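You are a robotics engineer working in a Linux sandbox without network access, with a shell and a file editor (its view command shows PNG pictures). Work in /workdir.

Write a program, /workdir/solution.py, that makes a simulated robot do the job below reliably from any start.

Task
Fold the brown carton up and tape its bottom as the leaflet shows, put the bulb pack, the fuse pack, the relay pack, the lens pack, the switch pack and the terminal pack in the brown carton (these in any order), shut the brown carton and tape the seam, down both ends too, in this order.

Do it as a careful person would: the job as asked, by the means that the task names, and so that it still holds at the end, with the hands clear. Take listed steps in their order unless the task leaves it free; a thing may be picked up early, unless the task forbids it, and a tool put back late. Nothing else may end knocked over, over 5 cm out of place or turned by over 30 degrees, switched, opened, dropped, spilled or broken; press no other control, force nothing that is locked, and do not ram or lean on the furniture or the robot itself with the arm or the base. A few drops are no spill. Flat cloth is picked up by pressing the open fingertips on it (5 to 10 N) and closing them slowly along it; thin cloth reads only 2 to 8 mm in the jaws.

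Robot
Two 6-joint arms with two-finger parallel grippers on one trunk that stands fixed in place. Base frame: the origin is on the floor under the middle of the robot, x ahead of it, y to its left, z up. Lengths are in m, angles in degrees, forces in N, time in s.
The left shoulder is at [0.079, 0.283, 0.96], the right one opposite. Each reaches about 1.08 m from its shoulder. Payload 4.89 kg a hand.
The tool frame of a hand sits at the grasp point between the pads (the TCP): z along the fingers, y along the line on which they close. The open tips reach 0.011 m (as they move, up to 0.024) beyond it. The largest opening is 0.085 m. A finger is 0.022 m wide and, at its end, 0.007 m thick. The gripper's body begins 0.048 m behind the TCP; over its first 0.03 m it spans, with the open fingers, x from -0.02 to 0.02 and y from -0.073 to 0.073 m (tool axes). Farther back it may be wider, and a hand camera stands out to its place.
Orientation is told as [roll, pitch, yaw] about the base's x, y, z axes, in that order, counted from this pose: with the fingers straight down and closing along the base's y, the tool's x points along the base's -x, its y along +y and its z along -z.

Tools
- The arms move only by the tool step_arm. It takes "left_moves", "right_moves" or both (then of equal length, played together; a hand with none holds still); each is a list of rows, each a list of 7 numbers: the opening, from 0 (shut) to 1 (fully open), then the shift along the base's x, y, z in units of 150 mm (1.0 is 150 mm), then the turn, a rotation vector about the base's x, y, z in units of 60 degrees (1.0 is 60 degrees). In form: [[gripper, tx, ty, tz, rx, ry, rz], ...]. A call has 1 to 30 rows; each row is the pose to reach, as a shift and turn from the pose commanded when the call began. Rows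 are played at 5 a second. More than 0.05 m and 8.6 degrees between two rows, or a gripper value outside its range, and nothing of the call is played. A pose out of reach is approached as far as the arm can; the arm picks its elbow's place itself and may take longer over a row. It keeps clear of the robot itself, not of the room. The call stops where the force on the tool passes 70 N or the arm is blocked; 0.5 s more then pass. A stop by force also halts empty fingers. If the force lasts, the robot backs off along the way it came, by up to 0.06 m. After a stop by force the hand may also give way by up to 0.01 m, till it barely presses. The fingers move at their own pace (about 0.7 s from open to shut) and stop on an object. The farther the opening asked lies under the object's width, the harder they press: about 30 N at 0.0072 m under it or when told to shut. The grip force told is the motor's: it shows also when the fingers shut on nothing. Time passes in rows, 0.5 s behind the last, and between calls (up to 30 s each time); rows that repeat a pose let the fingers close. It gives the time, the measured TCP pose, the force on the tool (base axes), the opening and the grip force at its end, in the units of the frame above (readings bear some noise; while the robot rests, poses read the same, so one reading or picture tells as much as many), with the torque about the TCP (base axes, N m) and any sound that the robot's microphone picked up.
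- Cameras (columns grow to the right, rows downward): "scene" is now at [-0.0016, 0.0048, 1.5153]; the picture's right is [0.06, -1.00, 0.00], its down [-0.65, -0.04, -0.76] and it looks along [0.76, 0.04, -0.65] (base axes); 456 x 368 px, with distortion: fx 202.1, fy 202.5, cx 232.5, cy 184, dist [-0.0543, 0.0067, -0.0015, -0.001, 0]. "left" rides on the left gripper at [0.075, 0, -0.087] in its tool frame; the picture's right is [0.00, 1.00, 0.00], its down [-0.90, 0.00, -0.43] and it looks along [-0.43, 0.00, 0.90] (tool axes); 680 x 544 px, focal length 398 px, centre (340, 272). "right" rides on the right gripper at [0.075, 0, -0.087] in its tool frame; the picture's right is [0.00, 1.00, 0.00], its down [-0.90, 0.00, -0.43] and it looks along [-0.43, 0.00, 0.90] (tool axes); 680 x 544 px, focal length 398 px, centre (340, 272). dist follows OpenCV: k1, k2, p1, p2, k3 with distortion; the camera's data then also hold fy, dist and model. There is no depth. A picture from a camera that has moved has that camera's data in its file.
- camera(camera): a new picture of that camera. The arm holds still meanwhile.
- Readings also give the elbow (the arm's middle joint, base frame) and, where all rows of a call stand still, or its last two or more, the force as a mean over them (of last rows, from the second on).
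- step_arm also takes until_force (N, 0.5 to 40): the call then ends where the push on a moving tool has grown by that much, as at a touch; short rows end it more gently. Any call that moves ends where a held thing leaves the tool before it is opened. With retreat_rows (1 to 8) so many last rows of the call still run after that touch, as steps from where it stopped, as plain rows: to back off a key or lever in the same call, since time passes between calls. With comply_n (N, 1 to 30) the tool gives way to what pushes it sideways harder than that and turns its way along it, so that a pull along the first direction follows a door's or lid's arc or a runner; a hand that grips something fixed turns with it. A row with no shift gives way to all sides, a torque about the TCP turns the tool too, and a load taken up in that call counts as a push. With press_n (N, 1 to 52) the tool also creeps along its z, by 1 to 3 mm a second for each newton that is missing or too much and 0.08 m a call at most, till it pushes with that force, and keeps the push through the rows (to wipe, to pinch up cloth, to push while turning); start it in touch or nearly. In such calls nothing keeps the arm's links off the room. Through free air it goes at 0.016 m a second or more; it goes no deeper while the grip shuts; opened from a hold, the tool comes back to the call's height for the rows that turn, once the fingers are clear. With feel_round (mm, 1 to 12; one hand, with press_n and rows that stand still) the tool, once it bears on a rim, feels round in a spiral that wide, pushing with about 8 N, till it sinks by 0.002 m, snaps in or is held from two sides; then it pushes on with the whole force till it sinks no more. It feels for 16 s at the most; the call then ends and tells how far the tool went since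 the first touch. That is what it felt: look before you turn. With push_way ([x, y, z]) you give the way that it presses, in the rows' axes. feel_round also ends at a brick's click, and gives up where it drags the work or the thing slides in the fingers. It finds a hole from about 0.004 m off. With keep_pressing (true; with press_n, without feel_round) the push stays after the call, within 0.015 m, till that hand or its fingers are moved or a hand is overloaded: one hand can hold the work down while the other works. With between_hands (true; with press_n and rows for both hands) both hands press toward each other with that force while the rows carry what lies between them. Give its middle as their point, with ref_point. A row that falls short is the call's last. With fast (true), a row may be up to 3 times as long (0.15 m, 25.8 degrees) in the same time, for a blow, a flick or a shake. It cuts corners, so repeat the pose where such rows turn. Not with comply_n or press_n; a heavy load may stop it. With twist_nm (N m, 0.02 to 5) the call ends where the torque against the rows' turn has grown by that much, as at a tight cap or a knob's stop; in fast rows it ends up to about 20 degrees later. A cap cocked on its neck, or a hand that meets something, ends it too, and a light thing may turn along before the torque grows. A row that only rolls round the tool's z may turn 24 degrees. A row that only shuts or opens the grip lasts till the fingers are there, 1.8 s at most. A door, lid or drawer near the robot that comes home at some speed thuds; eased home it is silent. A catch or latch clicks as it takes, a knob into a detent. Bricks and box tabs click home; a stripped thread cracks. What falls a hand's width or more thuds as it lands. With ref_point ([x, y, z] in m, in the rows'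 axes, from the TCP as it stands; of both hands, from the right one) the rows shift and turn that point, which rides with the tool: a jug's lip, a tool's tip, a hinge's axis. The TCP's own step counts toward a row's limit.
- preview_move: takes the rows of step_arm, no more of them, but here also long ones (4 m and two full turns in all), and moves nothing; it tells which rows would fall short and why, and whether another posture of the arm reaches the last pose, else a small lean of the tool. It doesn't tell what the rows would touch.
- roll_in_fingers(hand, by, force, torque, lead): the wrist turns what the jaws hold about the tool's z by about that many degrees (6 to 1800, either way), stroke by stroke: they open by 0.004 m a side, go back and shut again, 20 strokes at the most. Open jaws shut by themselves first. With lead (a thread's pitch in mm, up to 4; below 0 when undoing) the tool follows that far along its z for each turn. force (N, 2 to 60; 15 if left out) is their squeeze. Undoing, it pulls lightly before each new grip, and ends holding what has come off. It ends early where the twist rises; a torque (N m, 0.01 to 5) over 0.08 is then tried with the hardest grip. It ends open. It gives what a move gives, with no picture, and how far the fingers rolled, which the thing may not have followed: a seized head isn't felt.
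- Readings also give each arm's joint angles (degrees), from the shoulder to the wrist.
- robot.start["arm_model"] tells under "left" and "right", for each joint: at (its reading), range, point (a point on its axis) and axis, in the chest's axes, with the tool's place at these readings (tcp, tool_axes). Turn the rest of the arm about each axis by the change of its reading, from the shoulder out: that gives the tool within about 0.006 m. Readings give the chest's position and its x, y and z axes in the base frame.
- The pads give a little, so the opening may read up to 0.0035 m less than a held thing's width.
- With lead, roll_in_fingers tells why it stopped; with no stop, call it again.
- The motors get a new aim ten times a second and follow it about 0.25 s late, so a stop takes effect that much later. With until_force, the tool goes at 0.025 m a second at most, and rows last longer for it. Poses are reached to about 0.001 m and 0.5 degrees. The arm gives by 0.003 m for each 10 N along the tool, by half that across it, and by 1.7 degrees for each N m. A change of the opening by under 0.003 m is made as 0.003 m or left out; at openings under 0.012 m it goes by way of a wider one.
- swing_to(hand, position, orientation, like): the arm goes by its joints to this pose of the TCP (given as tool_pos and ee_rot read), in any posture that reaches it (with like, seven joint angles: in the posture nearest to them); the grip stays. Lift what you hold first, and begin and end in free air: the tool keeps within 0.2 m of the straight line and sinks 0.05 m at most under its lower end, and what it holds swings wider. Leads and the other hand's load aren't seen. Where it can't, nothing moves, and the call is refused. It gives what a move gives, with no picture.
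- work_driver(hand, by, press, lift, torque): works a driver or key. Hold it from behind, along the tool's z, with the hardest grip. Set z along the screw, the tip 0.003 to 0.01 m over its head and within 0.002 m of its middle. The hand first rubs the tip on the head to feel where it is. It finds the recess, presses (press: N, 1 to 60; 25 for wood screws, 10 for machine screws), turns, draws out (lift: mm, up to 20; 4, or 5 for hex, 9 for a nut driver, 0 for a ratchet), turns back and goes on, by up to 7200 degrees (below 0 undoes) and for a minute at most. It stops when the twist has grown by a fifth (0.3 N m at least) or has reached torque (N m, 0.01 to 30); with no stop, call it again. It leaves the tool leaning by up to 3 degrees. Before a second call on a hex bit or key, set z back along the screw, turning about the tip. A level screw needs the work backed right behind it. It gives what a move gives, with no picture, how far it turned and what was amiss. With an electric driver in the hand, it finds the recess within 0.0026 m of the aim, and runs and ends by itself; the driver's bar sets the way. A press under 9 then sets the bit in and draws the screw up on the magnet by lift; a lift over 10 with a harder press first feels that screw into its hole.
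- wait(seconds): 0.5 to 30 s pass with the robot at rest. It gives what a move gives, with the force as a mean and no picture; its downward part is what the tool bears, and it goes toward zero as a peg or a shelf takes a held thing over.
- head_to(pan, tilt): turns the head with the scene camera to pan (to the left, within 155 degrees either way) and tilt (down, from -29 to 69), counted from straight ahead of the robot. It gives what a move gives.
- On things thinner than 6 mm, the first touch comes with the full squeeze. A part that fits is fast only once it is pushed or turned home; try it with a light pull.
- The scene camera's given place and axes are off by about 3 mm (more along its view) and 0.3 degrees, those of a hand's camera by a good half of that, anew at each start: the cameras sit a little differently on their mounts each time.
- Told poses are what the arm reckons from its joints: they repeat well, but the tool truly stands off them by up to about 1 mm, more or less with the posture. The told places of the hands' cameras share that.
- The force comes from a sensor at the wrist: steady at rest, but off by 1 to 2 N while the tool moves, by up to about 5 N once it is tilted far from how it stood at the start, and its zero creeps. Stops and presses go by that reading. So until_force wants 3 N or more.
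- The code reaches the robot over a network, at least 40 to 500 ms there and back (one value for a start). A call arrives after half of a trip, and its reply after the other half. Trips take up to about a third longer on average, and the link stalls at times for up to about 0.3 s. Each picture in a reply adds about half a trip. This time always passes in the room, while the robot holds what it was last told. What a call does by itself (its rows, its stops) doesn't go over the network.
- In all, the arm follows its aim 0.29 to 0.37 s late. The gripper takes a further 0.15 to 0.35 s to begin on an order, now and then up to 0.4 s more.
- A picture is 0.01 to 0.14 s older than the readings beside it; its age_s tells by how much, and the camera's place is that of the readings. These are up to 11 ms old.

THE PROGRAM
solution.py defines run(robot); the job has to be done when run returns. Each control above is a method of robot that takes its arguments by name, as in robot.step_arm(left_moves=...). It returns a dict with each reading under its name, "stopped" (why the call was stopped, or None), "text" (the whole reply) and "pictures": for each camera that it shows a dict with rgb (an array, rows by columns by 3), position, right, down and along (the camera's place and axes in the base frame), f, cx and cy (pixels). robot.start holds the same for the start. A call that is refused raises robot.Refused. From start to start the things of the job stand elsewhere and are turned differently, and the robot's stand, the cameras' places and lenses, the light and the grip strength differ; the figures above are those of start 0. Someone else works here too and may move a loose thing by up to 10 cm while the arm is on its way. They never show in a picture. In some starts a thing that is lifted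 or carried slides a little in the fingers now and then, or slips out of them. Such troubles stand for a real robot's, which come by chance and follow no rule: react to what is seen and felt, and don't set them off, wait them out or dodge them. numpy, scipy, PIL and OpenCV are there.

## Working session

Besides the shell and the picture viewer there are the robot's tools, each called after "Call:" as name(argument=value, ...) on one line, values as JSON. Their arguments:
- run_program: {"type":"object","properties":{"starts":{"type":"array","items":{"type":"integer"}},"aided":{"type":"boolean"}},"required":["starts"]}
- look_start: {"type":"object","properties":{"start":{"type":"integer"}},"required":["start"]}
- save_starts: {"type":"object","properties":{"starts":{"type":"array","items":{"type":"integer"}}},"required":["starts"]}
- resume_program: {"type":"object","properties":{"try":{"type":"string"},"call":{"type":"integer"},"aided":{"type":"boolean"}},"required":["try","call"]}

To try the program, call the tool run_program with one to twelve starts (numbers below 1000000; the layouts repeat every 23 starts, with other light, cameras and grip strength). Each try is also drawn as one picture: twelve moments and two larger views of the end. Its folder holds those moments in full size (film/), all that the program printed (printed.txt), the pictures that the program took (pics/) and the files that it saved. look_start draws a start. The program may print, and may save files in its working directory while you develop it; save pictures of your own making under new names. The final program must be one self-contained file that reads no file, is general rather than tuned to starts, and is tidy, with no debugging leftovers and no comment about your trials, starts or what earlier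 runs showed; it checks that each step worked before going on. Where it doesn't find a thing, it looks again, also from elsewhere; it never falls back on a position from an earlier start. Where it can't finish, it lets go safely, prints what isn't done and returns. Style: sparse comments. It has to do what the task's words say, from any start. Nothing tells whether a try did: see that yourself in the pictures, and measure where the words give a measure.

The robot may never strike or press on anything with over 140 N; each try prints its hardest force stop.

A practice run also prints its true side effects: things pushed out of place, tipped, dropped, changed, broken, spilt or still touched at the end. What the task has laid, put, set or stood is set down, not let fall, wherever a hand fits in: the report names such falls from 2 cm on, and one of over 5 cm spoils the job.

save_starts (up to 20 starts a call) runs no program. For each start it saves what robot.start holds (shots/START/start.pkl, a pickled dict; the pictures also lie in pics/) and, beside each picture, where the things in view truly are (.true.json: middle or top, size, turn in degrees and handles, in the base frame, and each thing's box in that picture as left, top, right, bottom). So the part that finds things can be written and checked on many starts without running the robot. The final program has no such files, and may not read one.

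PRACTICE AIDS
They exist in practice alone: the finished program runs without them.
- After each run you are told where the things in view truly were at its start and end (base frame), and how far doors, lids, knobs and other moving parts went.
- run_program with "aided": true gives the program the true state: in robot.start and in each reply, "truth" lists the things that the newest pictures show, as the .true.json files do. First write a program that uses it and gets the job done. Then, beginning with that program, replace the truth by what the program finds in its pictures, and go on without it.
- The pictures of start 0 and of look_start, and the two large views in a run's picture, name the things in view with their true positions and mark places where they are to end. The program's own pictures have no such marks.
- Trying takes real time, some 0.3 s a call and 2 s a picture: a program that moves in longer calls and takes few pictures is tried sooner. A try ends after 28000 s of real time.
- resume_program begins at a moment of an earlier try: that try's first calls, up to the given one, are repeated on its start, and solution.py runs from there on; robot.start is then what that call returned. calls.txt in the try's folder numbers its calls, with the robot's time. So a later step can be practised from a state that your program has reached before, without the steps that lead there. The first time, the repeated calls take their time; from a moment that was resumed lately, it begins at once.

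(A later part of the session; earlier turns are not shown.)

```bash
cd /workdir && cat src/e_job.py | sed -n 1,420p
```

```text
# ---------------------------------------------------------------- the job

FLIPS = list(itertools.product((1, -1), repeat=2))
OPENINGS = list(itertools.product((20, 28, 36), (0, 10, 20)))
SQUARINGS = [(lean, bend, left, -right) for bend in (0, 20) for lean in (0, 15) for left, right in FLIPS]
SHORT_FOLDS = [(leans, *flips) for leans in ((20, 20), (10, 10), (0, 0), (20, 0)) for flips in FLIPS]
SIDE_HOLDS = [(50,), (58,), (42,)]
TIPPINGS = list(itertools.product((45, 30, 60, 20), (60, 75, 45, 90), (1, -1)))
SHIFTINGS = list(itertools.product(('right', 'left'), (0, 20, -20), (1, -1)))
SURVEYS = [((0.66, 0.06, 1.22, 5), (0.66, -0.44, 1.22, 5)), ((0.68, 0.25, 1.25, 8), (0.68, -0.62, 1.25, 8)),
           ((0.62, -0.05, 1.15, 18), (0.62, -0.35, 1.15, 18))]
VIEWPOINTS = [(swing, slant) for slant in (36, 44, 52) for swing in (12, 25, 0)]
STEEP_VIEWPOINTS = [(swing, slant) for slant in (8, 18, 27) for swing in (12, 0)] + VIEWPOINTS
END_VIEWPOINTS = [(swing, slant) for swing in (90, 80, 70) for slant in (60, 52)]
SLOTS = [(-1, 1), (-1, -1), (1, 1), (1, -1), (0, 1), (0, -1)]
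STOWING_GRIPS = [(1, lean) for lean in (6, -20, 0, 12, -14, -26)]
RELAY_GRIPS = [(across, lean) for lean in (0, 15, 30, -15, 42) for across in (1, 0)]
GUN_LEAN, GUN_SAG = 35, 6
GUN_GRIPS = list(itertools.product((0, 20, -15, 35), (0, 1)))
RAKINGS = [(yaw, lean) for lean in (0, 20, 35, 50) for yaw in (0, 30, -30, 60)]
OVERSHEAR = 138
HOLDING, ROLLING = 19, 7.5


def footprint(boxes):
    points, _ = edge_points(boxes, 0.02)
    return np.column_stack([points, np.zeros(len(points))])


def walls(carton):
    return carton.boxes()[::2] if carton.stance in ('inverted', 'upright') else carton.boxes()


def gun_balls(hold):
    return placed(GUN_BALLS, hold.roller - hold.R @ ROLLER, hold.R)


def riding(pack, before, after):
    """A pack in the carton, after that has moved."""
    x, y, _ = after.middle + turn(EZ, after.yaw - before.yaw) @ (pack.middle - before.middle)
    return replace(pack, x=x, y=y, yaw=pack.yaw + after.yaw - before.yaw)


def lies_on(upper, lower):
    return upper.floor > lower.floor + 0.02 and over(lower.boxes()[0], upper.middle[:2], 0.015)


def moved(a, b):
    return math.hypot(a.x - b.x, a.y - b.y) + abs(wrap(a.yaw - b.yaw, 180)) * 0.002


class Job(Arms):
    def __init__(self, robot):
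        super().__init__(robot)
        self.white = {}
        self.edge = self.end = self.tray = self.carton = self.gun = self.gun_place = self.hold = None
        self.packs, self.packed = {}, {}
        self.bearers = ()

    # -------------------------------------------------------- what stands where

    def table(self):
        return Box(vec(self.edge + 0.4, -0.4, TABLE - 0.04), np.eye(3), vec(0.4, 1.0, 0.04))

    def things(self, but=None):
        """What stands on the table, apart from the carton and the pack named."""
        boxes = [Box(vec(self.edge + 0.62, -0.4, TABLE), np.eye(3), vec(0.2, 1.0, 0.2))]
        boxes += self.gun.boxes() if self.gun and not self.hold else []
        if self.packs or self.packed:
            return boxes + [self.tray] + [pack.boxes()[0] for name, pack in {**self.packs, **self.packed}.items() if name != but]
        return boxes + [self.tray, self.tray._replace(half=self.tray.half + (-0.02, -0.02, 0.03))]

    def scenery(self, but=None):
        return [self.table()] + self.things(but)

    def on_table(self, beyond=-0.004):
        return (MAP[..., 0] > self.edge - beyond) & (MAP[..., 0] < self.edge + 0.45 + beyond) & (MAP[..., 1] < self.end - 0.004)

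    def travel(self, h, goal):
        boxes = self.scenery() + self.carton.boxes() if self.carton else [Box(vec(1.0, 0, 0.7), np.eye(3), vec(0.5, 1.5, 0.12))]
        self.move(h, *self.route(h, goal, boxes))

    def park(self, h):
        self.travel(h, REST[h]._replace(g=self.aim[h].g))

    def arrive(self, ways):
        """Takes the hands to the first poses of their ways; one that is in the other's way makes room first."""
        goals = {h: way[0] for h, way in ways.items()}
        for h, goal in goals.items():
            there = arm_balls(h, joints(h, goal), goal, self.load[h])
            if apart(there, self.balls(OTHER[h])) < 0.03 and math.dist(self.aim[h].p, goal.p) > 0.03:
                self.park(OTHER[h])
            self.travel(h, goal)

    def views(self, *hands):
        views = self.look(*hands)
        for h, view in zip(hands, views):
            if h not in self.white:
                self.white[h] = table_white(view)
            view.balance(self.white[h])
        return views

    def overview(self, poses):
        self.arrive({h: [Pose(vec(x, y, z), leaning(0, lean), 1)] for h, (x, y, z, lean) in zip(SIDE, poses)})
        return self.views(LEFT, RIGHT)

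    def survey(self):
        views, carton = [], None
        for poses in SURVEYS:
            views += self.overview(poses)
            self.edge, self.end = find_table(views) or (None, None)
            if self.edge:
                self.tray = self.tray or find_tray(views, self.on_table())
                self.gun = self.gun or find_gun(views, self.on_table())
                carton = carton or find_flat_carton(views, self.on_table(), self.edge)
            if self.tray and self.gun and carton:
                self.carton, self.gun_place = carton, self.gun
                return
        raise Failed('the carton, the tray or the tape gun was not found')

    def view_of(self, target, viewpoints, distance):
        """Pictures of a place, from viewpoints that the hands have room to take."""
        boxes = self.scenery() + self.carton.boxes()
        resting = {h: [self.aim[h]] for h in SIDE if h not in viewpoints}

        def rate(ways, least):
            room = margin(ways, boxes, least=least)
            return min(room, margin({**ways, **resting}, [], least=least)) if resting else room

        options = itertools.product(*([(h, [viewing(h, target, *o, distance)]) for o in viewpoints[h]] for h in viewpoints))
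        self.arrive(choose(map(dict, options), rate, 0.025))
        return self.views(*viewpoints)

    def see_carton(self, free=(), viewpoints=dict.fromkeys(SIDE, VIEWPOINTS), others=()):
        """Measures the carton's place and the angles named in free; searches round, also for the other guesses, if it is not there."""
        guess = self.carton
        for distance in (0.42, 0.52):
            views = self.view_of(guess.middle + EZ * 0.02, viewpoints, distance)
            found = max((fit_carton(views, g, self.edge, 0.02, free) for g in (guess, *others)), key=quality_of)
            if found[1] < 0.65:
                found = max(found, *(search_carton(views, g, self.edge, free) for g in (guess, *others)), key=quality_of)
            if found[1] > 0.55:
                self.carton = found[0]
                self.packed = {name: riding(pack, guess, self.carton) for name, pack in self.packed.items()}
                return views
        raise Failed('the carton was not found')

    def stays(self, hands):
        return outline_fit(self.views(*hands), self.carton, self.edge) > 0.3

    def prepare(self, build, options, work=walls, boxes=None):
        """Chooses a plan, hovers at its start and makes sure that the carton is still where the plan has it."""
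        for _ in range(3):
            carton = self.carton
            option = choose(options, lambda o, least: margin(flattened(build(carton, *o)), boxes or self.scenery(),
                                                             work(carton), self.load, least))
            plan = build(carton, *option)
            self.arrive(plan['hover'])
            if self.stays(plan['hover']):
                return plan
            self.see_carton()
            if moved(carton, self.carton) < 0.008:
                self.arrive(plan['hover'])
                return build(self.carton, *option)
        raise Failed('the carton does not stay in place')

    def pinch(self, *hands):
        self.grip(**dict.fromkeys(hands, 0.0))
        self.check_pinch(*hands)

    def check_pinch(self, *hands):
        if not all(0.001 < self.width(h) < 0.009 for h in hands):
            raise Failed('a flap is not in the fingers')

    # -------------------------------------------------------- folding

    def spots(self, carton, yaws, insets, clear):
        """Places for the carton, as far to the left as the other things allow."""
        things = self.things()
        for inset, yaw in itertools.product(insets, yaws):
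            places = (replace(carton, x=self.edge + inset, y=y, yaw=yaw) for y in np.arange(-0.14, -0.5, -0.01))
            yield from itertools.islice((spot for spot in places if gap(footprint(walls(spot)), things) > clear), 1)

    def work_spot(self, stance, clears):
        """Where both arms have room to square, shut and tape the carton."""
        hold = gun_hold(GUN_LEAN + GUN_SAG)

        def rate(spot, least):
            tasks = [(lambda *o: short_flaps_plan(spot, 125, *o), SHORT_FOLDS, None),
                     (lambda *o: taping_plan(spot, hold, *o), SIDE_HOLDS, None)]
            if stance == 'inverted':
                tasks.append((lambda *o: squaring_plan(sheared(spot), spot, OVERSHEAR, *o), SQUARINGS, None))
            room = 1.0
            for build, options, load in tasks:
                room = min(room, best(options, lambda o, low: margin(flattened(build(*o)), [self.table()], (), load, low), need=least)[1])
                if room <= least:
                    break
            return room

        blank = Carton(0, 0, 0, stance)
        return choose((spot for clear in clears for spot in self.spots(blank, (-48, -54, -42), (0.105, 0.09, 0.078), clear)), rate)

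    def draw_carton_near(self):
        """Slides the flat carton to where both hands reach it, if it does not lie there."""
        flat, things = self.carton, self.things()

        def rate(place, least):
            if gap(footprint(blended(flat, place, 0.5).boxes()), things) < min(0.0, gap(footprint(flat.boxes()), things) - 0.001):
                return -1.0
            return best(OPENINGS, lambda o, low: margin(flattened(opening_plan(place, *o)), things, [self.table()], least=low), 0.008, least)[1]

        if rate(flat, -1.0) < 0.004:
            yaws = np.clip(flat.yaw, -100, -75), -90, -80
            goal = choose((spot for clear in (0.025, 0.012, 0.002) for spot in self.spots(flat, yaws, (0.12, 0.14, 0.1), clear)), rate, 0.008)
            plan = self.prepare(lambda carton: dragging_plan(carton, goal), [()])
            self.do(plan['near'])
            self.do(plan['drag'], step=0.005)
            self.do(plan['leave'])
            self.carton = goal
            self.see_carton()

    def stand_carton(self):
        self.draw_carton_near()
        self.spot = self.work_spot('inverted', (0.03, 0.018))
        plan = self.prepare(opening_plan, OPENINGS, work=lambda flat: [self.table()], boxes=self.things())
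        self.do(plan['near'], step=0.02)
        self.do(plan['pin'], step=0.004)
        self.do(plan['scoop'], step=0.003)
        self.do(plan['reach'], step=0.004, angle=3)
        self.pinch(RIGHT)
        self.do(plan['open'], step=0.02)
        self.do(plan['leave'])
        self.check_pinch(RIGHT)
        self.park(LEFT)
        standing = sheared(self.spot)
        plan = standing_plan(self.aim[RIGHT], standing)
        self.bearers = RIGHT,
        self.do(plan['swing'], step=0.02, angle=5)
        self.check_pinch(RIGHT)
        self.do(plan['stand'], step=0.005)
        self.bearers = ()
        self.grip(right=0.3)
        self.do(plan['leave'])
        self.carton = standing
        self.see_carton(('corner',))

    def square_carton(self):
        for _ in range(3):
            plan = self.prepare(lambda carton, *o: squaring_plan(carton, self.spot, OVERSHEAR, *o), SQUARINGS)
            self.do(plan['reach'], step=0.015, guard=12)
            self.pinch(LEFT, RIGHT)
            self.do(plan['shear'], step=0.02)
            self.do(plan['square'], step=0.02)
            self.grip(left=0.6, right=0.6)
            self.do(plan['leave'])
            self.carton = self.spot
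            self.see_carton(('corner',))
            if abs(self.carton.corner - 90) < 6:
                self.carton = replace(self.carton, corner=90)
                return
        raise Failed('the carton does not stay square')

    def fold_short_flaps(self):
        for enough in (57, 50, 45):
            plan = self.prepare(lambda carton, *o: short_flaps_plan(carton, 125, *o), SHORT_FOLDS)
            self.do(plan['fold'], step=0.02, guard=20)
            self.do(plan['leave'])
            self.carton = replace(self.carton, near=62, far=62)
            self.see_carton(('near', 'far'))
            if min(self.carton.near, self.carton.far) > enough:
                return
        raise Failed('the short flaps do not stay down')

    def fold_long_flaps(self):
        """Ends with the left hand holding both flaps shut."""
        plan = self.prepare(long_flaps_plan, [()])
        self.do(plan['reach'], step=0.02)
        self.pinch(LEFT)
        self.do(plan['press'], step=0.02, guard=25)
        self.do(plan['lay'], guard=25)
        self.carton = replace(self.carton, near=78, far=78, left=15)
        self.do(plan['cross'])
        self.do(plan['shut right'], step=0.02, guard=25)
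        self.carton = replace(self.carton, right=52)
        self.do(plan['ease'])
        self.grip(left=0.25)
        self.do(plan['change'])
        self.hold_shut(plan)

    def shut_again(self):
        plan = self.prepare(shutting_plan, [()])
        self.do(plan['reach'], step=0.02, guard=12)
        self.do(plan['shut right'], step=0.02, guard=25)
        self.hold_shut(plan)

    def hold_shut(self, plan):
        self.carton = replace(self.carton, near=90, far=90, left=90, right=90)
        free = self.resting_force(LEFT)
        self.do(plan['shut left'], step=0.015)
        self.do(plan['leave'])
        self.bear(LEFT, lambda x: {LEFT: [straddling(self.carton, 90, -x)]}, -EZ, HOLDING, free, 0.012)
        self.see_carton(viewpoints={RIGHT: VIEWPOINTS})

    # -------------------------------------------------------- taping

    def see_gun(self):
        """Measures the gun anew, looking farther round if need be."""
        places = [self.gun.at(HANDLE)] * 2 + [vec(self.edge + x, y, TABLE) for x, y in ((0.45, -0.5), (0.3, -0.3), (0.12, -0.6))]
        roll = None
        for place, distance in zip(places, (0.36, 0.5, 0.5, 0.45, 0.55)):
            views = self.view_of(roll.at(ROLL) - EY * 0.03 if roll else place, {RIGHT: STEEP_VIEWPOINTS}, distance)
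            gun, quality = fit_gun(views, self.gun, 0.008)
            gun = gun if quality > 0.8 and self.gun is self.gun_place else find_gun(views, self.on_table(0.18))
            if gun:
                break
            roll = find_roll(*views, self.on_table(0.06) & (MAP[..., 1] > -0.8), self.carton.boxes() + self.things()[-2:]) or roll
        if not gun and not roll:
            raise Failed('the tape gun was not found')
        self.gun = gun or roll

    def take_gun(self):
        for _ in range(3):
            self.see_gun()
            if self.gun.side < 1:
                raise Failed('the tape gun does not lie ready')
            grasp = on_handle(self.gun, GUN_LEAN)
            if margin({RIGHT: [backed(grasp, 0.12), grasp]}, [self.table(), self.tray] + self.carton.boxes()) < -0.003:
                raise Failed('there is no room to take the tape gun')
            self.travel(RIGHT, backed(grasp, 0.12))
            if fit_gun(self.views(RIGHT), self.gun, 0.003)[1] > 0.6:
                break
        else:
            raise Failed('the tape gun does not stay in place')
        self.move(RIGHT, grasp, step=0.02, guard=12)
        self.grip_handle()
        self.gun_place, self.hold = self.gun, gun_hold(GUN_LEAN + GUN_SAG)
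        self.load[RIGHT] = gun_balls(self.hold)
        self.move(RIGHT, up(grasp, 0.01, 0), step=0.005)
        self.move(RIGHT, up(grasp, 0.05, 0), step=0.015)

    def grip_handle(self):
        self.grip(right=0.0)
        if not 0.015 < self.width(RIGHT) < 0.042:
            raise Failed('the handle of the tape gun is not in the fingers')

    def gun_rest(self):
        """The right hand with the held gun lying in its place."""
        R = turn(EZ, self.gun_place.yaw) @ self.hold.R.T
        return Pose(self.gun_place.at(ROLLER) - R @ self.hold.roller, R, 0)

    def put_gun_down(self):
        rest = self.gun_rest()
        self.travel(RIGHT, up(rest, 0.036))
        self.move(RIGHT, rest, step=0.004)
        self.gun, self.hold, self.load[RIGHT] = self.gun_place, None, None
        self.grip(right=0.6)
        self.move(RIGHT, backed(rest, 0.11, 0.6))

    def check_loads(self):
        try:
            super().check_loads()
        except Slipped:
            if self.hold:
                hand = self.pose(RIGHT)
                self.gun, self.hold = Gun(*hand.p[:2], bearing(hand.R @ self.hold.R[:, 0])), None
            raise

    def low_way(self, start):
        def rate(way, least):
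            return min(margin({RIGHT: way}, [self.table()], least=least),
                       margin({RIGHT: way}, self.things() + self.carton.boxes(), load=self.load, least=least))

        return choose((bringing_way(self.carton, self.hold, start, (self.edge + 0.18, self.carton.y - aside), yaw)
                       for yaw in (-80, -60, -40) for aside in (0.38, 0.42)), rate, 0.008)

    def fetch_gun(self):
        """Brings the gun to the far end of the seam, and measures how it lies in the fingers."""
        for _ in range(3):
            self.take_gun()
            empty, = self.views(LEFT)
            self.move(RIGHT, *self.low_way(self.aim[RIGHT]), step=0.03)
            hold = find_roller(*self.views(LEFT), empty, self.pose(RIGHT), self.hold)
            if hold:
                self.hold, self.load[RIGHT] = hold, gun_balls(hold)
                return
            self.put_gun_back()
        raise Failed('the roller of the tape gun is not seen')

    def put_gun_back(self):
        self.move(RIGHT, *self.low_way(self.gun_rest())[::-1], step=0.03)
        self.put_gun_down()

    def restore_gun(self):
        """Brings a fallen gun back to its place, the right way up."""
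        for _ in range(8):
            if self.gun is self.gun_place:
                return
            self.park(LEFT)
            self.see_gun()
            gun = self.gun
            goal = Gun(self.edge - 0.014, -0.7, 50, -1) if gun.side < 0 else self.gun_place
            if not gun.side:
                self.rake_gun()
            elif math.dist(gun.at(ROLL), goal.at(ROLL)) + math.dist(gun.middle, goal.middle) > 0.025:
                self.slide_gun(goal)
            elif gun.side < 0:
                self.handle_gun(righting_plan(gun), replace(gun, side=1))
            else:
                self.gun_place = gun
        raise Failed('the tape gun does not get back to its place')

    def handle_gun(self, plan, goal):
        self.arrive(plan['hover'])
        self.do(plan['reach'], step=0.02, guard=12)
        self.grip_handle()
        self.do(plan['carry'], step=0.015, angle=6, guard=25)
        self.do(plan['leave'], step=0.02)
        self.gun = replace(goal)
```

```bash
cd /workdir && cat src/e_job.py | sed -n 420,830p; cat src/z_run.py
```

```text
        self.gun = replace(goal)

    def slide_gun(self, goal):
        """Slides the gun as far toward goal as one grip allows."""
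        gun, boxes = self.gun, [self.table(), self.tray] + self.carton.boxes()
        gaps = [gap(footprint(gun_between(gun, goal, t).boxes()), boxes[1:]) for t in np.linspace(0, 1, 16)]
        for share in (1, 0.7, 0.4) if min(gaps) > min(-0.005, gaps[0] - 0.004) else ():
            stop = gun_between(gun, goal, share)
            grip, _ = best(GUN_GRIPS, lambda o, least: margin(flattened(sliding_plan(gun, stop, *o)), boxes, least=least), 0.003)
            if grip:
                return self.handle_gun(sliding_plan(gun, stop, *grip), stop)
        self.rake_gun()

    def rake_gun(self):
        """Draws the gun by its roll to where there is room all round it."""
        roll, boxes = self.gun.at(ROLL + EZ * 0.029), [self.table(), self.tray] + self.carton.boxes()
        goal = vec(self.edge + 0.12, self.carton.y - 0.37, roll[2])
        plan = raking_plan(roll, goal, *choose(RAKINGS, lambda o, least: margin(flattened(raking_plan(roll, goal, *o)), boxes, least=least)))
        self.arrive(plan['hover'])
        if not self.play(plan['touch'], step=0.01, guard=6):
            self.play({RIGHT: [shifted(up(self.aim[RIGHT], -0.004), (goal - roll) * t) for t in (0, 1)]}, step=0.01)
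        self.move(RIGHT, up(self.aim[RIGHT], 0.08))
        self.gun = replace(self.gun, x=self.gun.x + goal[0] - roll[0], y=self.gun.y + goal[1] - roll[1])

    def bear(self, h, stage, way, force, free, extra):
        """Finds the extra press in a stage that makes a hand push along way with about that force."""
        for tolerance in (0.1, 0.1, 0.1, 0.15, 0.2, 0.3, 0.35, 0.35):
            self.do(stage(extra), step=0.003)
            missing = force + (self.resting_force(h) - free) @ way
            if -0.25 * force < missing < tolerance * force:
                return extra
            extra += float(np.clip(missing / 1200, -0.004, 0.004))
        raise Failed('the carton is not felt where it should be')

    def resting_force(self, h):
        self.wait()
        return self.force(h)

    def tape_seam(self):
        carton = self.carton
        lean, = choose(SIDE_HOLDS, lambda o, least: margin(flattened(taping_plan(carton, self.hold, *o)), [self.table()], least=least))

        def plan(**press):
            return taping_plan(carton, self.hold, lean, **press)

        hanging = self.force(RIGHT)
        self.do(plan()['behind'], step=0.02)
        far = self.bear(RIGHT, lambda x: plan(far=x)['far wall'], -carton.e, ROLLING, self.resting_force(RIGHT), -0.003)
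        self.do(plan(far=far)['rise'], step=0.005)
        lid = self.bear(RIGHT, lambda x: plan(lid=x)['lid'], -EZ, ROLLING, hanging, 0.0)
        self.do(plan(lid=lid)['first third'], step=0.005)
        self.do(plan()['change'])
        self.bear(LEFT, lambda x: plan(beside=x)['beside'], -EZ, HOLDING, self.resting_force(LEFT), 0.004)
        self.do(plan(lid=lid)['seam'], step=0.006)
        self.do(plan(lid=lid)['corner'], step=0.004)
        free = self.resting_force(RIGHT)
        near = self.bear(RIGHT, lambda x: plan(lid=lid, near=x)['near wall'], carton.e, ROLLING, free, -0.001)
        self.do(plan(near=near)['sink'], step=0.004)
        self.do(plan()['part'], step=0.008)
        with contextlib.suppress(Slipped):
            self.do(plan()['back'])
            self.put_gun_back()

    def seal(self):
        self.restore_gun()
        if self.carton.right > 80 and self.taped():
            return
        if self.carton.right > 35:
            self.shut_again()
        else:
            if max(self.carton.left, self.carton.right) > 12:
                self.spread_flaps(60)
            self.fold_short_flaps()
            self.fold_long_flaps()
        self.fetch_gun()
        self.tape_seam()
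        if not self.taped():
            raise Failed('the tape does not lie along the seam and down both ends')

    def taped(self):
        views = self.see_carton(viewpoints={LEFT: VIEWPOINTS, RIGHT: END_VIEWPOINTS})
        return all(tape_share(views, self.carton, k) > 0.7 for k in (-1, 0, 1))

    # -------------------------------------------------------- turning over

    def tip_carton(self):
        carton = self.carton

        def options(h, goal, least):
            def rate(o, low):
                way = tipping_way(carton, goal, h, *o, 0.003)
                return min(margin({h: sum(way.values(), [])}, self.scenery(), least=low),
                           margin({h: way['hover'] + way['near']}, [], carton.boxes()) + 0.005,
                           margin({h: way['leave']}, [], goal.boxes()) + 0.005)
            return best(TIPPINGS, rate, 0.015, least)

        goal = choose(self.spots(tipped(carton), (-88, -80, -96), (0.1, 0.085, 0.12), 0.03),
                      lambda spot, least: min(options(h, spot, least)[1] for h in (RIGHT, LEFT)))
        ways = {h: options(h, goal, -0.003)[0] for h in SIDE}

        def build(carton, press=0.002):
            return joined(*(tipping_way(carton, goal, h, *ways[h], press) for h in SIDE))

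        plan = self.prepare(build, [()], work=lambda carton: [])
        self.do(plan['near'], step=0.02)
        self.wait()
        free, press = self.force(RIGHT) - self.force(LEFT), -0.001
        for _ in range(8):
            plan = build(self.carton, press)
            self.do(plan['squeeze'], step=0.002)
            self.wait()
            squeeze = (self.force(RIGHT) - self.force(LEFT) - free) @ carton.e / 2
            if squeeze > 9:
                break
            press += 0.0015 if squeeze < 5 else 0.001
        else:
            raise Failed('the hands do not meet the carton')
        self.bearers = LEFT, RIGHT
        self.do(plan['carry'], step=0.015, angle=5)
        self.do(plan['set'], step=0.004)
        self.bearers = ()
        self.do(plan['leave'], step=0.015)
        self.carton = goal
        self.see_carton(others=[carton])

    def turn_over(self):
        while self.carton.stance != 'upright':
            self.tip_carton()

    def shift_carton(self, goal):
        self.park(LEFT)
        plan = self.prepare(lambda carton, *o: shifting_plan(carton, goal, *o), SHIFTINGS)
        self.do(plan['reach'], step=0.015, guard=12)
        self.pinch(RIGHT)
        self.do(plan['slide'], step=0.015, angle=5)
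        self.grip(right=0.4)
        self.do(plan['leave'])
        self.carton = replace(self.carton, x=goal.x, y=goal.y, yaw=goal.yaw)
        self.see_carton()

    def open_wide(self):
        self.spot = self.work_spot('upright', (0.05, 0.035, 0.02))
        if moved(self.carton, self.spot) > 0.015:
            self.shift_carton(self.spot)
        for beyond in (82, 88, 88):
            self.spread_flaps(beyond)
            if max(self.carton.left, self.carton.right) < -26:
                return
        raise Failed('the long flaps do not stay apart')

    def spread_flaps(self, beyond):
        plan = self.prepare(lambda carton, *o: spreading_plan(carton, beyond, *o), [(20, -1), (20, 1), (35, -1), (35, 1)])
        self.do(plan['spread'], step=0.02, guard=20)
        self.do(plan['leave'])
        self.carton = replace(self.carton, left=46 - beyond, right=46 - beyond)
        self.see_carton(('left', 'right'))

    # -------------------------------------------------------- packing

    def floor_at(self, x, y):
        if over(self.carton.inside, vec(x, y)):
            return TABLE + 1.5 * CARD
        return TABLE + 0.004 * over(self.tray, vec(x, y))

    def note_pack(self, name, pack):
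        self.packs.pop(name, None)
        self.packed.pop(name, None)
        (self.packed if over(self.carton.inside, pack.middle[:2]) else self.packs)[name] = pack

    def seek_packs(self, names, place):
        """Looks for packs round place, and then all over the work area."""
        names = list(names)
        for name in names:
            self.packed.pop(name, None)
        for target, distance, radius in ((place, 0.3, 0.22), (self.carton.middle, 0.36, 0.2), (place, 0.45, 0.4), (self.carton.middle, 0.5, 0.5)):
            h = LEFT if target[1] > self.carton.y + 0.1 else RIGHT
            self.park(OTHER[h])
            view, = self.view_of(target, {h: STEEP_VIEWPOINTS}, distance)
            region = self.on_table() & (np.linalg.norm(MAP - target[:2], axis=2) < radius)
            for name in list(names):
                known = [pack.boxes()[0] for other, pack in {**self.packs, **self.packed}.items() if other not in names]
                pack = find_pack(view, name, region, self.floor_at, self.carton.boxes() + self.gun.boxes() + known)
                if pack:
                    self.note_pack(name, pack)
                    names.remove(name)
            if not names:
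                return
        raise Failed('the %s pack was not found' % names[0])

    def pack_stays(self, name, h):
        """Measures a pack anew from close by; tells whether it is about where it was thought to be."""
        pack = {**self.packs, **self.packed}[name]
        (view,), hidden = self.views(h), self.things(name) + self.carton.boxes()
        if name in self.packed and bears_label(view, name, pack, hidden):
            return True
        found, quality = fit_pack(view, name, pack, (0, 90), hidden)
        if quality > 0.7:
            self.note_pack(name, replace(found, yaw=pack.yaw + wrap(found.yaw - pack.yaw, 180)))
        return quality > 0.7

    def best_half(self, build, boxes, least):
        """Which way round the hand has more room for a plan, and how much."""
        return best((0, 1), lambda half, low: margin(flattened(build(half)), boxes, least=low), need=least)

    def best_transfer(self, h, name, pack, berth, grips, least=-0.003):
        """The hand, the grip and the hand's half turns at both ends that suit a transfer best, with their room."""
        boxes = self.scenery(name)[1:] + self.carton.boxes()
        found, top = None, least
        for grip in grips:
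            taken, room = self.best_half(lambda half: fetching_plan(h, pack, *grip, half), boxes, top)
            if taken is not None:
                put, left = self.best_half(lambda half: setting_plan(h, berth, *grip, half), boxes, top)
                if put is not None:
                    found, top = (h, grip, taken, put), min(room, left)
            if top > 0.008:
                break
        return found, top

    def berth_for(self, name):
        size, others = self.packs[name].size, [pack.boxes()[0] for pack in self.packed.values()]
        floor = [berth_in(self.carton, size, *slot) for slot in SLOTS]
        tops = [berth_in(self.carton, size, 0, row, box.c[2] + box.half[2]) for row in (1, -1, 0) for box in others
                if box.c[2] < TABLE + 0.04 and over(box, self.carton.at(0, 0.033 * row, 0)[:2], -0.008)]
        for berth in floor + tops:
            if gap(footprint(berth.pack.boxes()), others) > -0.002:
                yield berth

    def relay_places(self, name):
        """Free places for a pack, those first that both hands reach most easily."""
        things = self.things(name) + self.carton.boxes()
        places = [vec(self.edge + inset, y, TABLE) for inset in np.arange(0.045, 0.3, 0.02) for y in np.arange(self.gun.y, self.end - 0.05, 0.02)]
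        for place in sorted(places, key=lambda p: max(math.dist(p, shoulder(LEFT)) - 0.08, math.dist(p, shoulder(RIGHT)))):
            on_tray = over(self.tray, place[:2], -0.045)
            clear = gap(vec([*place[:2], TABLE + 0.02 + 0.03 * on_tray, 0.0]), things) > (0.037 if on_tray else 0.04)
            if clear and not over(self.carton.inside, place[:2]):
                for yaw in range(0, 180, 15):
                    yield Berth(Pack(*place[:2], yaw, self.floor_at(*place[:2]), self.packs[name].size), EX, 0, 0.05)

    def next_move(self, name):
        """A transfer into the carton, or else one to a place from where the right hand can go on."""
        pack = self.packs[name]
        for berth in self.berth_for(name):
            for h in (RIGHT, LEFT):
                transfer, _ = self.best_transfer(h, name, pack, berth, STOWING_GRIPS)
                if transfer:
                    return berth, transfer
            boxes = self.scenery(name)[1:] + self.carton.boxes()
            grips = [g for g in STOWING_GRIPS if self.best_half(lambda half: setting_plan(RIGHT, berth, *g, half), boxes, -0.003)[0] is not None]
            for relay in self.relay_places(name) if grips else ():
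                if any(self.best_half(lambda half: fetching_plan(RIGHT, relay.pack, *g, half), boxes, 0.004)[0] is not None for g in grips):
                    for h in SIDE:
                        transfer, _ = self.best_transfer(h, name, pack, relay, RELAY_GRIPS, 0.001)
                        if transfer:
                            return relay, transfer
        raise Failed('no hand can take the %s pack to the carton' % name)

    def take_pack(self, name, h, *grip):
        """Tells whether the hand has lifted the pack."""
        pack = self.packs[name]
        self.park(OTHER[h])
        self.arrive(fetching_plan(h, pack, *grip)['hover'])
        if not self.pack_stays(name, h):
            self.seek_packs([name], pack.middle)
            return False
        if moved(pack, self.packs[name]) > 0.04:
            return False
        pack = self.packs[name]
        plan = fetching_plan(h, pack, *grip)
        self.do(plan['hover'])
        if self.play(plan['reach'], step=0.02, guard=10):
            if self.clasp(h, pack.size[grip[0]]):
                self.load[h] = vec([0, 0, 0.02, 0.036])
                self.play(self.gripping(plan['lift']), step=0.015)
                return True
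            self.grip(**{h: plan['reach'][h][0].g})
        self.do(plan['hover'])
        return False

    def clasp(self, h, width):
        """Shuts the fingers on a pack no farther than is needed to hold it, since a hard grip crushes it."""
        for under in (0.0013, 0.003, 0.0045):
            self.grip(**{h: (width + 0.004) / SPAN})
            if self.width(h) > width + 0.006:
                break
            self.grip(**{h: (width - under) / SPAN})
            if self.squeeze(h) > 2.5:
                return True
        return False

    def lower_pack(self, h, plan):
        """Takes the held pack to a berth and lets go of it if it gets down there."""
        self.arrive(self.gripping(plan['hover']))
        self.play(self.gripping(plan['sink']), step=0.02, guard=8)
        short = self.pose(h).p[2] - plan['sink'][h][-1].p[2]
        if short > 0.014:
            self.do(self.gripping(plan['hover']), step=0.02)
            return False
        self.load[h] = None
        self.grip(**{h: plan['release'][h][0].g})
        self.do(plan['leave'], step=0.02)
        return True

    def move_pack(self, name):
        berth, (h, grip, taken, put) = self.next_move(name)
        if not self.take_pack(name, h, *grip, taken):
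            return
        pack = self.packs.pop(name)
        if self.lower_pack(h, setting_plan(h, berth, *grip, put)):
            self.note_pack(name, berth.pack)
            if not self.pack_stays(name, h):
                self.seek_packs([name], berth.pack.middle)
        elif self.lower_pack(h, setting_plan(h, Berth(pack, EX, 0, 0.05), *grip, taken)):
            self.note_pack(name, pack)
            self.take_stock()
        else:
            raise Failed('there is no place for the %s pack' % name)

    def take_stock(self):
        """Measures the carton anew and makes sure of the packs that are thought to be in it."""
        self.see_carton()
        self.park(LEFT)
        view, = self.view_of(self.carton.middle, {RIGHT: STEEP_VIEWPOINTS}, 0.3)
        there = [name for name, pack in self.packed.items() if bears_label(view, name, pack, self.carton.boxes())]
        there += [name for name, pack in self.packed.items() if any(lies_on(self.packed[upper], pack) for upper in there)]
        missing = [name for name in PACK_TINTS if name not in self.packs and name not in there]
        if missing:
            self.seek_packs(missing, self.tray.c)

    def pack_up(self):
        self.seek_packs([name for name in PACK_TINTS if name not in self.packed], self.tray.c)
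        for _ in range(24):
            if not self.packs:
                self.take_stock()
            if not self.packs:
                return
            self.move_pack(min(self.packs, key=lambda name: math.dist(self.packs[name].middle, shoulder(RIGHT))))
        raise Failed('the packs do not get into the carton')

    # -------------------------------------------------------- the whole job

    def let_go(self):
        """Sets down what is held and takes the hands up."""
        if self.hold:
            self.play({RIGHT: [up(self.aim[RIGHT], 0.1)]}, step=0.015)
            self.lift_hand(LEFT)
            self.put_gun_down()
        bearers = self.bearers or [h for h in SIDE if self.load[h] is not None]
        if bearers:
            depth = min(self.aim[h].p[2] for h in bearers) - TABLE - 0.03
            self.play({h: [up(self.aim[h], -depth)] for h in bearers}, step=0.01, guard=6)
        self.bearers, self.load = (), dict.fromkeys(SIDE)
        self.grip(**{h: min(1.0, self.width(h) / SPAN + 0.15) for h in SIDE})
        for h in SIDE:
            self.lift_hand(h)

    def lift_hand(self, h):
        if self.aim[h].p[2] < TABLE + 0.26:
            pose = backed(self.aim[h], 0.06)
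            self.play({h: [pose, up(pose, max(0.0, TABLE + 0.26 - pose.p[2]))]}, step=0.02, guard=25)

    def look_again(self):
        """Finds out how the carton has been left."""
        carton = self.carton
        if carton and carton.stance in ('flat', 'side'):
            self.see_carton(others=[tipped(carton)] if carton.stance == 'side' else [])
        elif carton and carton.right > 35:
            self.carton = replace(carton, left=52, right=52)
            self.see_carton(others=[replace(carton, left=90, right=90)])
        elif carton:
            self.see_carton(('corner', *FLAPS), others=[replace(carton, near=65, far=65, left=left) for left in (carton.left, 0)])

    def fold_up(self):
        if not self.carton:
            self.survey()
        if self.carton.stance == 'flat':
            self.stand_carton()
        self.square_carton()

    def withdraw(self):
        self.park(RIGHT)
        self.park(LEFT)

    def work(self):
        """Takes the steps in turn, each up to four times; returns those that are not done and the reason."""
        steps = [('fold the carton up', self.fold_up), ('tape its bottom', self.seal), ('put the tape gun aside', self.restore_gun),
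                 ('turn the carton over', self.turn_over), ('open it wide', self.open_wide), ('put the packs in', self.pack_up),
                 ('shut it and tape the seam', self.seal), ('put the tape gun back', self.restore_gun), ('take the hands away', self.withdraw)]
        failures = []
        while steps and len(failures) < 4:
            try:
                if failures:
                    self.let_go()
                    self.look_again()
                steps[0][1]()
                steps, failures = steps[1:], []
            except (Failed, self.robot.Refused) as failure:
                failures.append(str(failure))
        return [name for name, _ in steps], failures


def sheared(spot):
    """How the carton stands, a little short of its spot, before it is squared."""
    return replace(spot, x=spot.x - 0.015 * spot.e[0], y=spot.y - 0.015 * spot.e[1], corner=30)


def run(robot):
    job = Job(robot)
    undone, reasons = job.work()
    if undone:
        for ending in (job.let_go, job.withdraw):
            with contextlib.suppress(Failed, robot.Refused):
                ending()
        print('Not done: %s (%s).' % (', '.join(undone), reasons[0]))
```

```bash
cd /workdir && cat src/c_arms.py
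```

```text
# ---------------------------------------------------------------- moving

def between(a, b, step, angle):
    """Poses from a (left out) to b in even steps, with b's opening."""
    swing = Rotation.from_matrix(b.R @ a.R.T).as_rotvec()
    count = max(1, math.ceil(max(math.dist(a.p, b.p) / step, math.degrees(np.linalg.norm(swing)) / angle) - 1e-6))
    return [Pose(a.p + (b.p - a.p) * i / count, Rotation.from_rotvec(swing * i / count).as_matrix() @ a.R, b.g)
            for i in range(1, count + 1)]


def arm_balls(h, q, pose, load=None, fingers=True):
    parts = [link_balls(h, q), hand_balls(pose, fingers)]
    return np.vstack(parts if load is None else parts + [placed(load, pose.p, pose.R)])


def margin(ways, boxes, work=(), load=None, least=-1.0):
    """The least room that the arms have along their ways; only the fingers may meet the work.

    Gives up as soon as it is below least."""
    room, before = 1.0, {}
    for i in range(max(map(len, ways.values()))):
        arms = []
        for h, way in ways.items():
            pose = way[min(i, len(way) - 1)]
            q = joints(h, pose)
            if q is None or np.abs(q - before.get(h, q)).max() > 170:
                return -1.0
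            before[h] = q
            room = min(room, freedom(q))
            if room < least:
                return room
            arms.append(arm_balls(h, q, pose, (load or {}).get(h)))
            room = min(room, gap(arms[-1], boxes), gap(arm_balls(h, q, pose, fingers=False), work))
        if len(arms) == 2:
            room = min(room, apart(*arms) - 0.01)
        if room < least:
            break
    return room


def best(options, rate, enough=0.012, need=-0.003):
    """The first option that is rated enough, or else the best one, with its rating."""
    found, top = None, need
    for option in options:
        room = rate(option, top)
        if room > top:
            found, top = option, room
            if room >= enough:
                break
    return found, top


def choose(options, rate, enough=0.012, need=-0.003):
    found, _ = best(options, rate, enough, need)
    if found is None:
        raise Failed('there is no room for the arms')
    return found


def raised(q, by):
    return q - vec(0, by, 0, by, 0, 0)


def joint_way(h, stops, g, step=0.04):
    """The joint angles and poses along straight joint moves."""
    way = []
    for a, b in zip(stops, stops[1:]):
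        d = np.abs(b - a)
        length = d[0] + d[1] + 0.7 * d[2] + 0.3 * (d[3] + d[4])
        swing = d[0] + abs((b - a) @ vec(0, 1, 1, -1, 0, 0)) + d[4] + d[5]
        count = max(1, math.ceil(max(math.radians(length) * 0.75 / step, swing / 10)))
        way += [a + (b - a) * i / count for i in range(1, count + 1)]
    return [(q, tool_pose(h, q, g)) for q in way]


class Arms:
    """The robot, with the poses last asked of its hands and the balls round what they carry."""

    def __init__(self, robot):
        self.robot, self.reading = robot, robot.start
        self.aim = {h: self.pose(h) for h in SIDE}
        self.load = dict.fromkeys(SIDE)

    def pose(self, h):
        R = Rotation.from_euler('xyz', self.reading[h + '_ee_rot'], degrees=True).as_matrix() @ DOWN
        return Pose(vec(*self.reading[h + '_tool_pos']), R, min(1.0, max(0.0, self.width(h) / SPAN)))

    def width(self, h):
        return self.reading[h + '_gripper_width']

    def squeeze(self, h):
        return self.reading[h + '_gripper_force']

    def force(self, h):
        return vec(*self.reading[h + '_force'])

    def angles(self, h):
        return np.delete(vec(*self.reading[h + '_joint angles']), 2)

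    def balls(self, h, loaded=True):
        return arm_balls(h, self.angles(h), self.pose(h), self.load[h] if loaded else None)

    def wait(self, seconds=0.5):
        self.reading = self.robot.wait(seconds=seconds)

    def play(self, ways, step=0.04, angle=8, guard=None):
        """Plays the hands' ways together, pose by pose; tells whether they got to the end."""
        rows = {h: [] for h in ways}
        for i in range(max(map(len, ways.values()))):
            pairs = {h: (rows[h][-1] if rows[h] else self.aim[h], way[min(i, len(way) - 1)]) for h, way in ways.items()}
            count = max(len(between(a, b, step, angle)) for a, b in pairs.values())
            for h, (a, b) in pairs.items():
                swing = np.linalg.norm(rotvec(b.R @ a.R.T))
                part = between(a, b, math.dist(a.p, b.p) / count + 1e-9, swing / count + 1e-9)
                rows[h] += part + [b] * (count - len(part))
        done, total = 0, len(next(iter(rows.values())))
        while done < total:
            moves = {h + '_moves': [[float(v) for v in (r.g, *(r.p - self.aim[h].p) / 0.15, *rotvec(r.R @ self.aim[h].R.T) / 60)]
                                    for r in way[done:done + 30]] for h, way in rows.items()}
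            self.reading = self.robot.step_arm(**moves, **({'until_force': guard} if guard else {}))
            why = self.reading['stopped']
            short = [h for h in ways if re.search(h + ' hand (out of reach|would meet)', self.reading['text'])]
            self.aim.update({h: way[done:done + 30][-1] for h, way in rows.items()})
            for h in SIDE if why else short:
                self.aim[h] = self.pose(h)._replace(g=self.aim[h].g)
            self.check_loads()
            row = re.search(r'row (\d+)', why or '')
            if row and 'left the tool' in why:
                done += max(1, int(row.group(1)) - 1)
            elif why or short:
                return False
            else:
                done += 30
        return True

    def check_loads(self):
        for h in SIDE:
            if self.load[h] is not None and (self.squeeze(h) < 0.8 or self.width(h) < 0.015):
                self.load[h] = None
                raise Slipped('a thing has slipped out of the %s hand' % h)

    def do(self, ways, **how):
        if not self.play(ways, **how):
            raise Failed(self.reading['stopped'] or 'a hand fell short')

    def move(self, h, *way, **how):
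        self.do({h: way}, **how)

    def grip(self, **openings):
        self.play({h: [self.aim[h]._replace(g=g)] * 3 for h, g in openings.items()})

    def gripping(self, ways):
        """The ways with the grips kept as they are."""
        return {h: [pose._replace(g=self.aim[h].g) for pose in way] for h, way in ways.items()}

    def route(self, h, goal, boxes):
        """A way through free air to goal, arching as little as will do."""
        first, last, other = joints(h, self.aim[h]), joints(h, goal), self.balls(OTHER[h])
        if last is None:
            raise Failed('a place is out of reach')
        first = self.angles(h) if first is None else first
        g = max(goal.g, self.aim[h].g)

        def room(q, pose):
            balls = arm_balls(h, q, pose, self.load[h])
            return min(gap(balls, boxes), apart(balls, other) - 0.01)

        def rate(way, least):
            found = 1.0
            for q, pose in way:
                # close to its ends, a way need not have more room than they have
                slack = max(0.0, *(0.03 - r - 0.25 * math.dist(pose.p, p) for p, r in ends))
                found = min(found, room(q, pose) + slack, 1.0 if (q > LIMITS[:, 0]).all() else -1.0)
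                if found < least:
                    break
            return found

        ends = [(pose.p, room(q, pose._replace(g=g))) for q, pose in ((first, self.aim[h]), (last, goal))]
        rest = joints(h, REST[h])
        arches = sorted(itertools.product((0, 5, 10, 17, 26), repeat=2), key=sum)
        stops = ([first] + [raised(first, a)] * (a > 0) + via + [raised(last, b)] * (b > 0) + [last]
                 for via in ([], [raised((first + last) / 2, 20)], [rest]) for a, b in arches)
        way = choose((joint_way(h, s, goal.g) for s in stops), rate, 0.027, np.clip(min(r for _, r in ends), 0.001, 0.008))
        return [pose for _, pose in way[:-1]] + [goal]

    def look(self, *hands):
        self.wait()
        balls = np.vstack([self.balls(h, loaded=False) for h in SIDE])
        return [View(self.robot.camera(camera=h)['pictures'][h], balls) for h in hands]


REST = {LEFT: Pose(vec(0.58, 0.3, 1.15), DOWN, 1.0), RIGHT: Pose(vec(0.58, -0.55, 1.15), DOWN, 1.0)}
```

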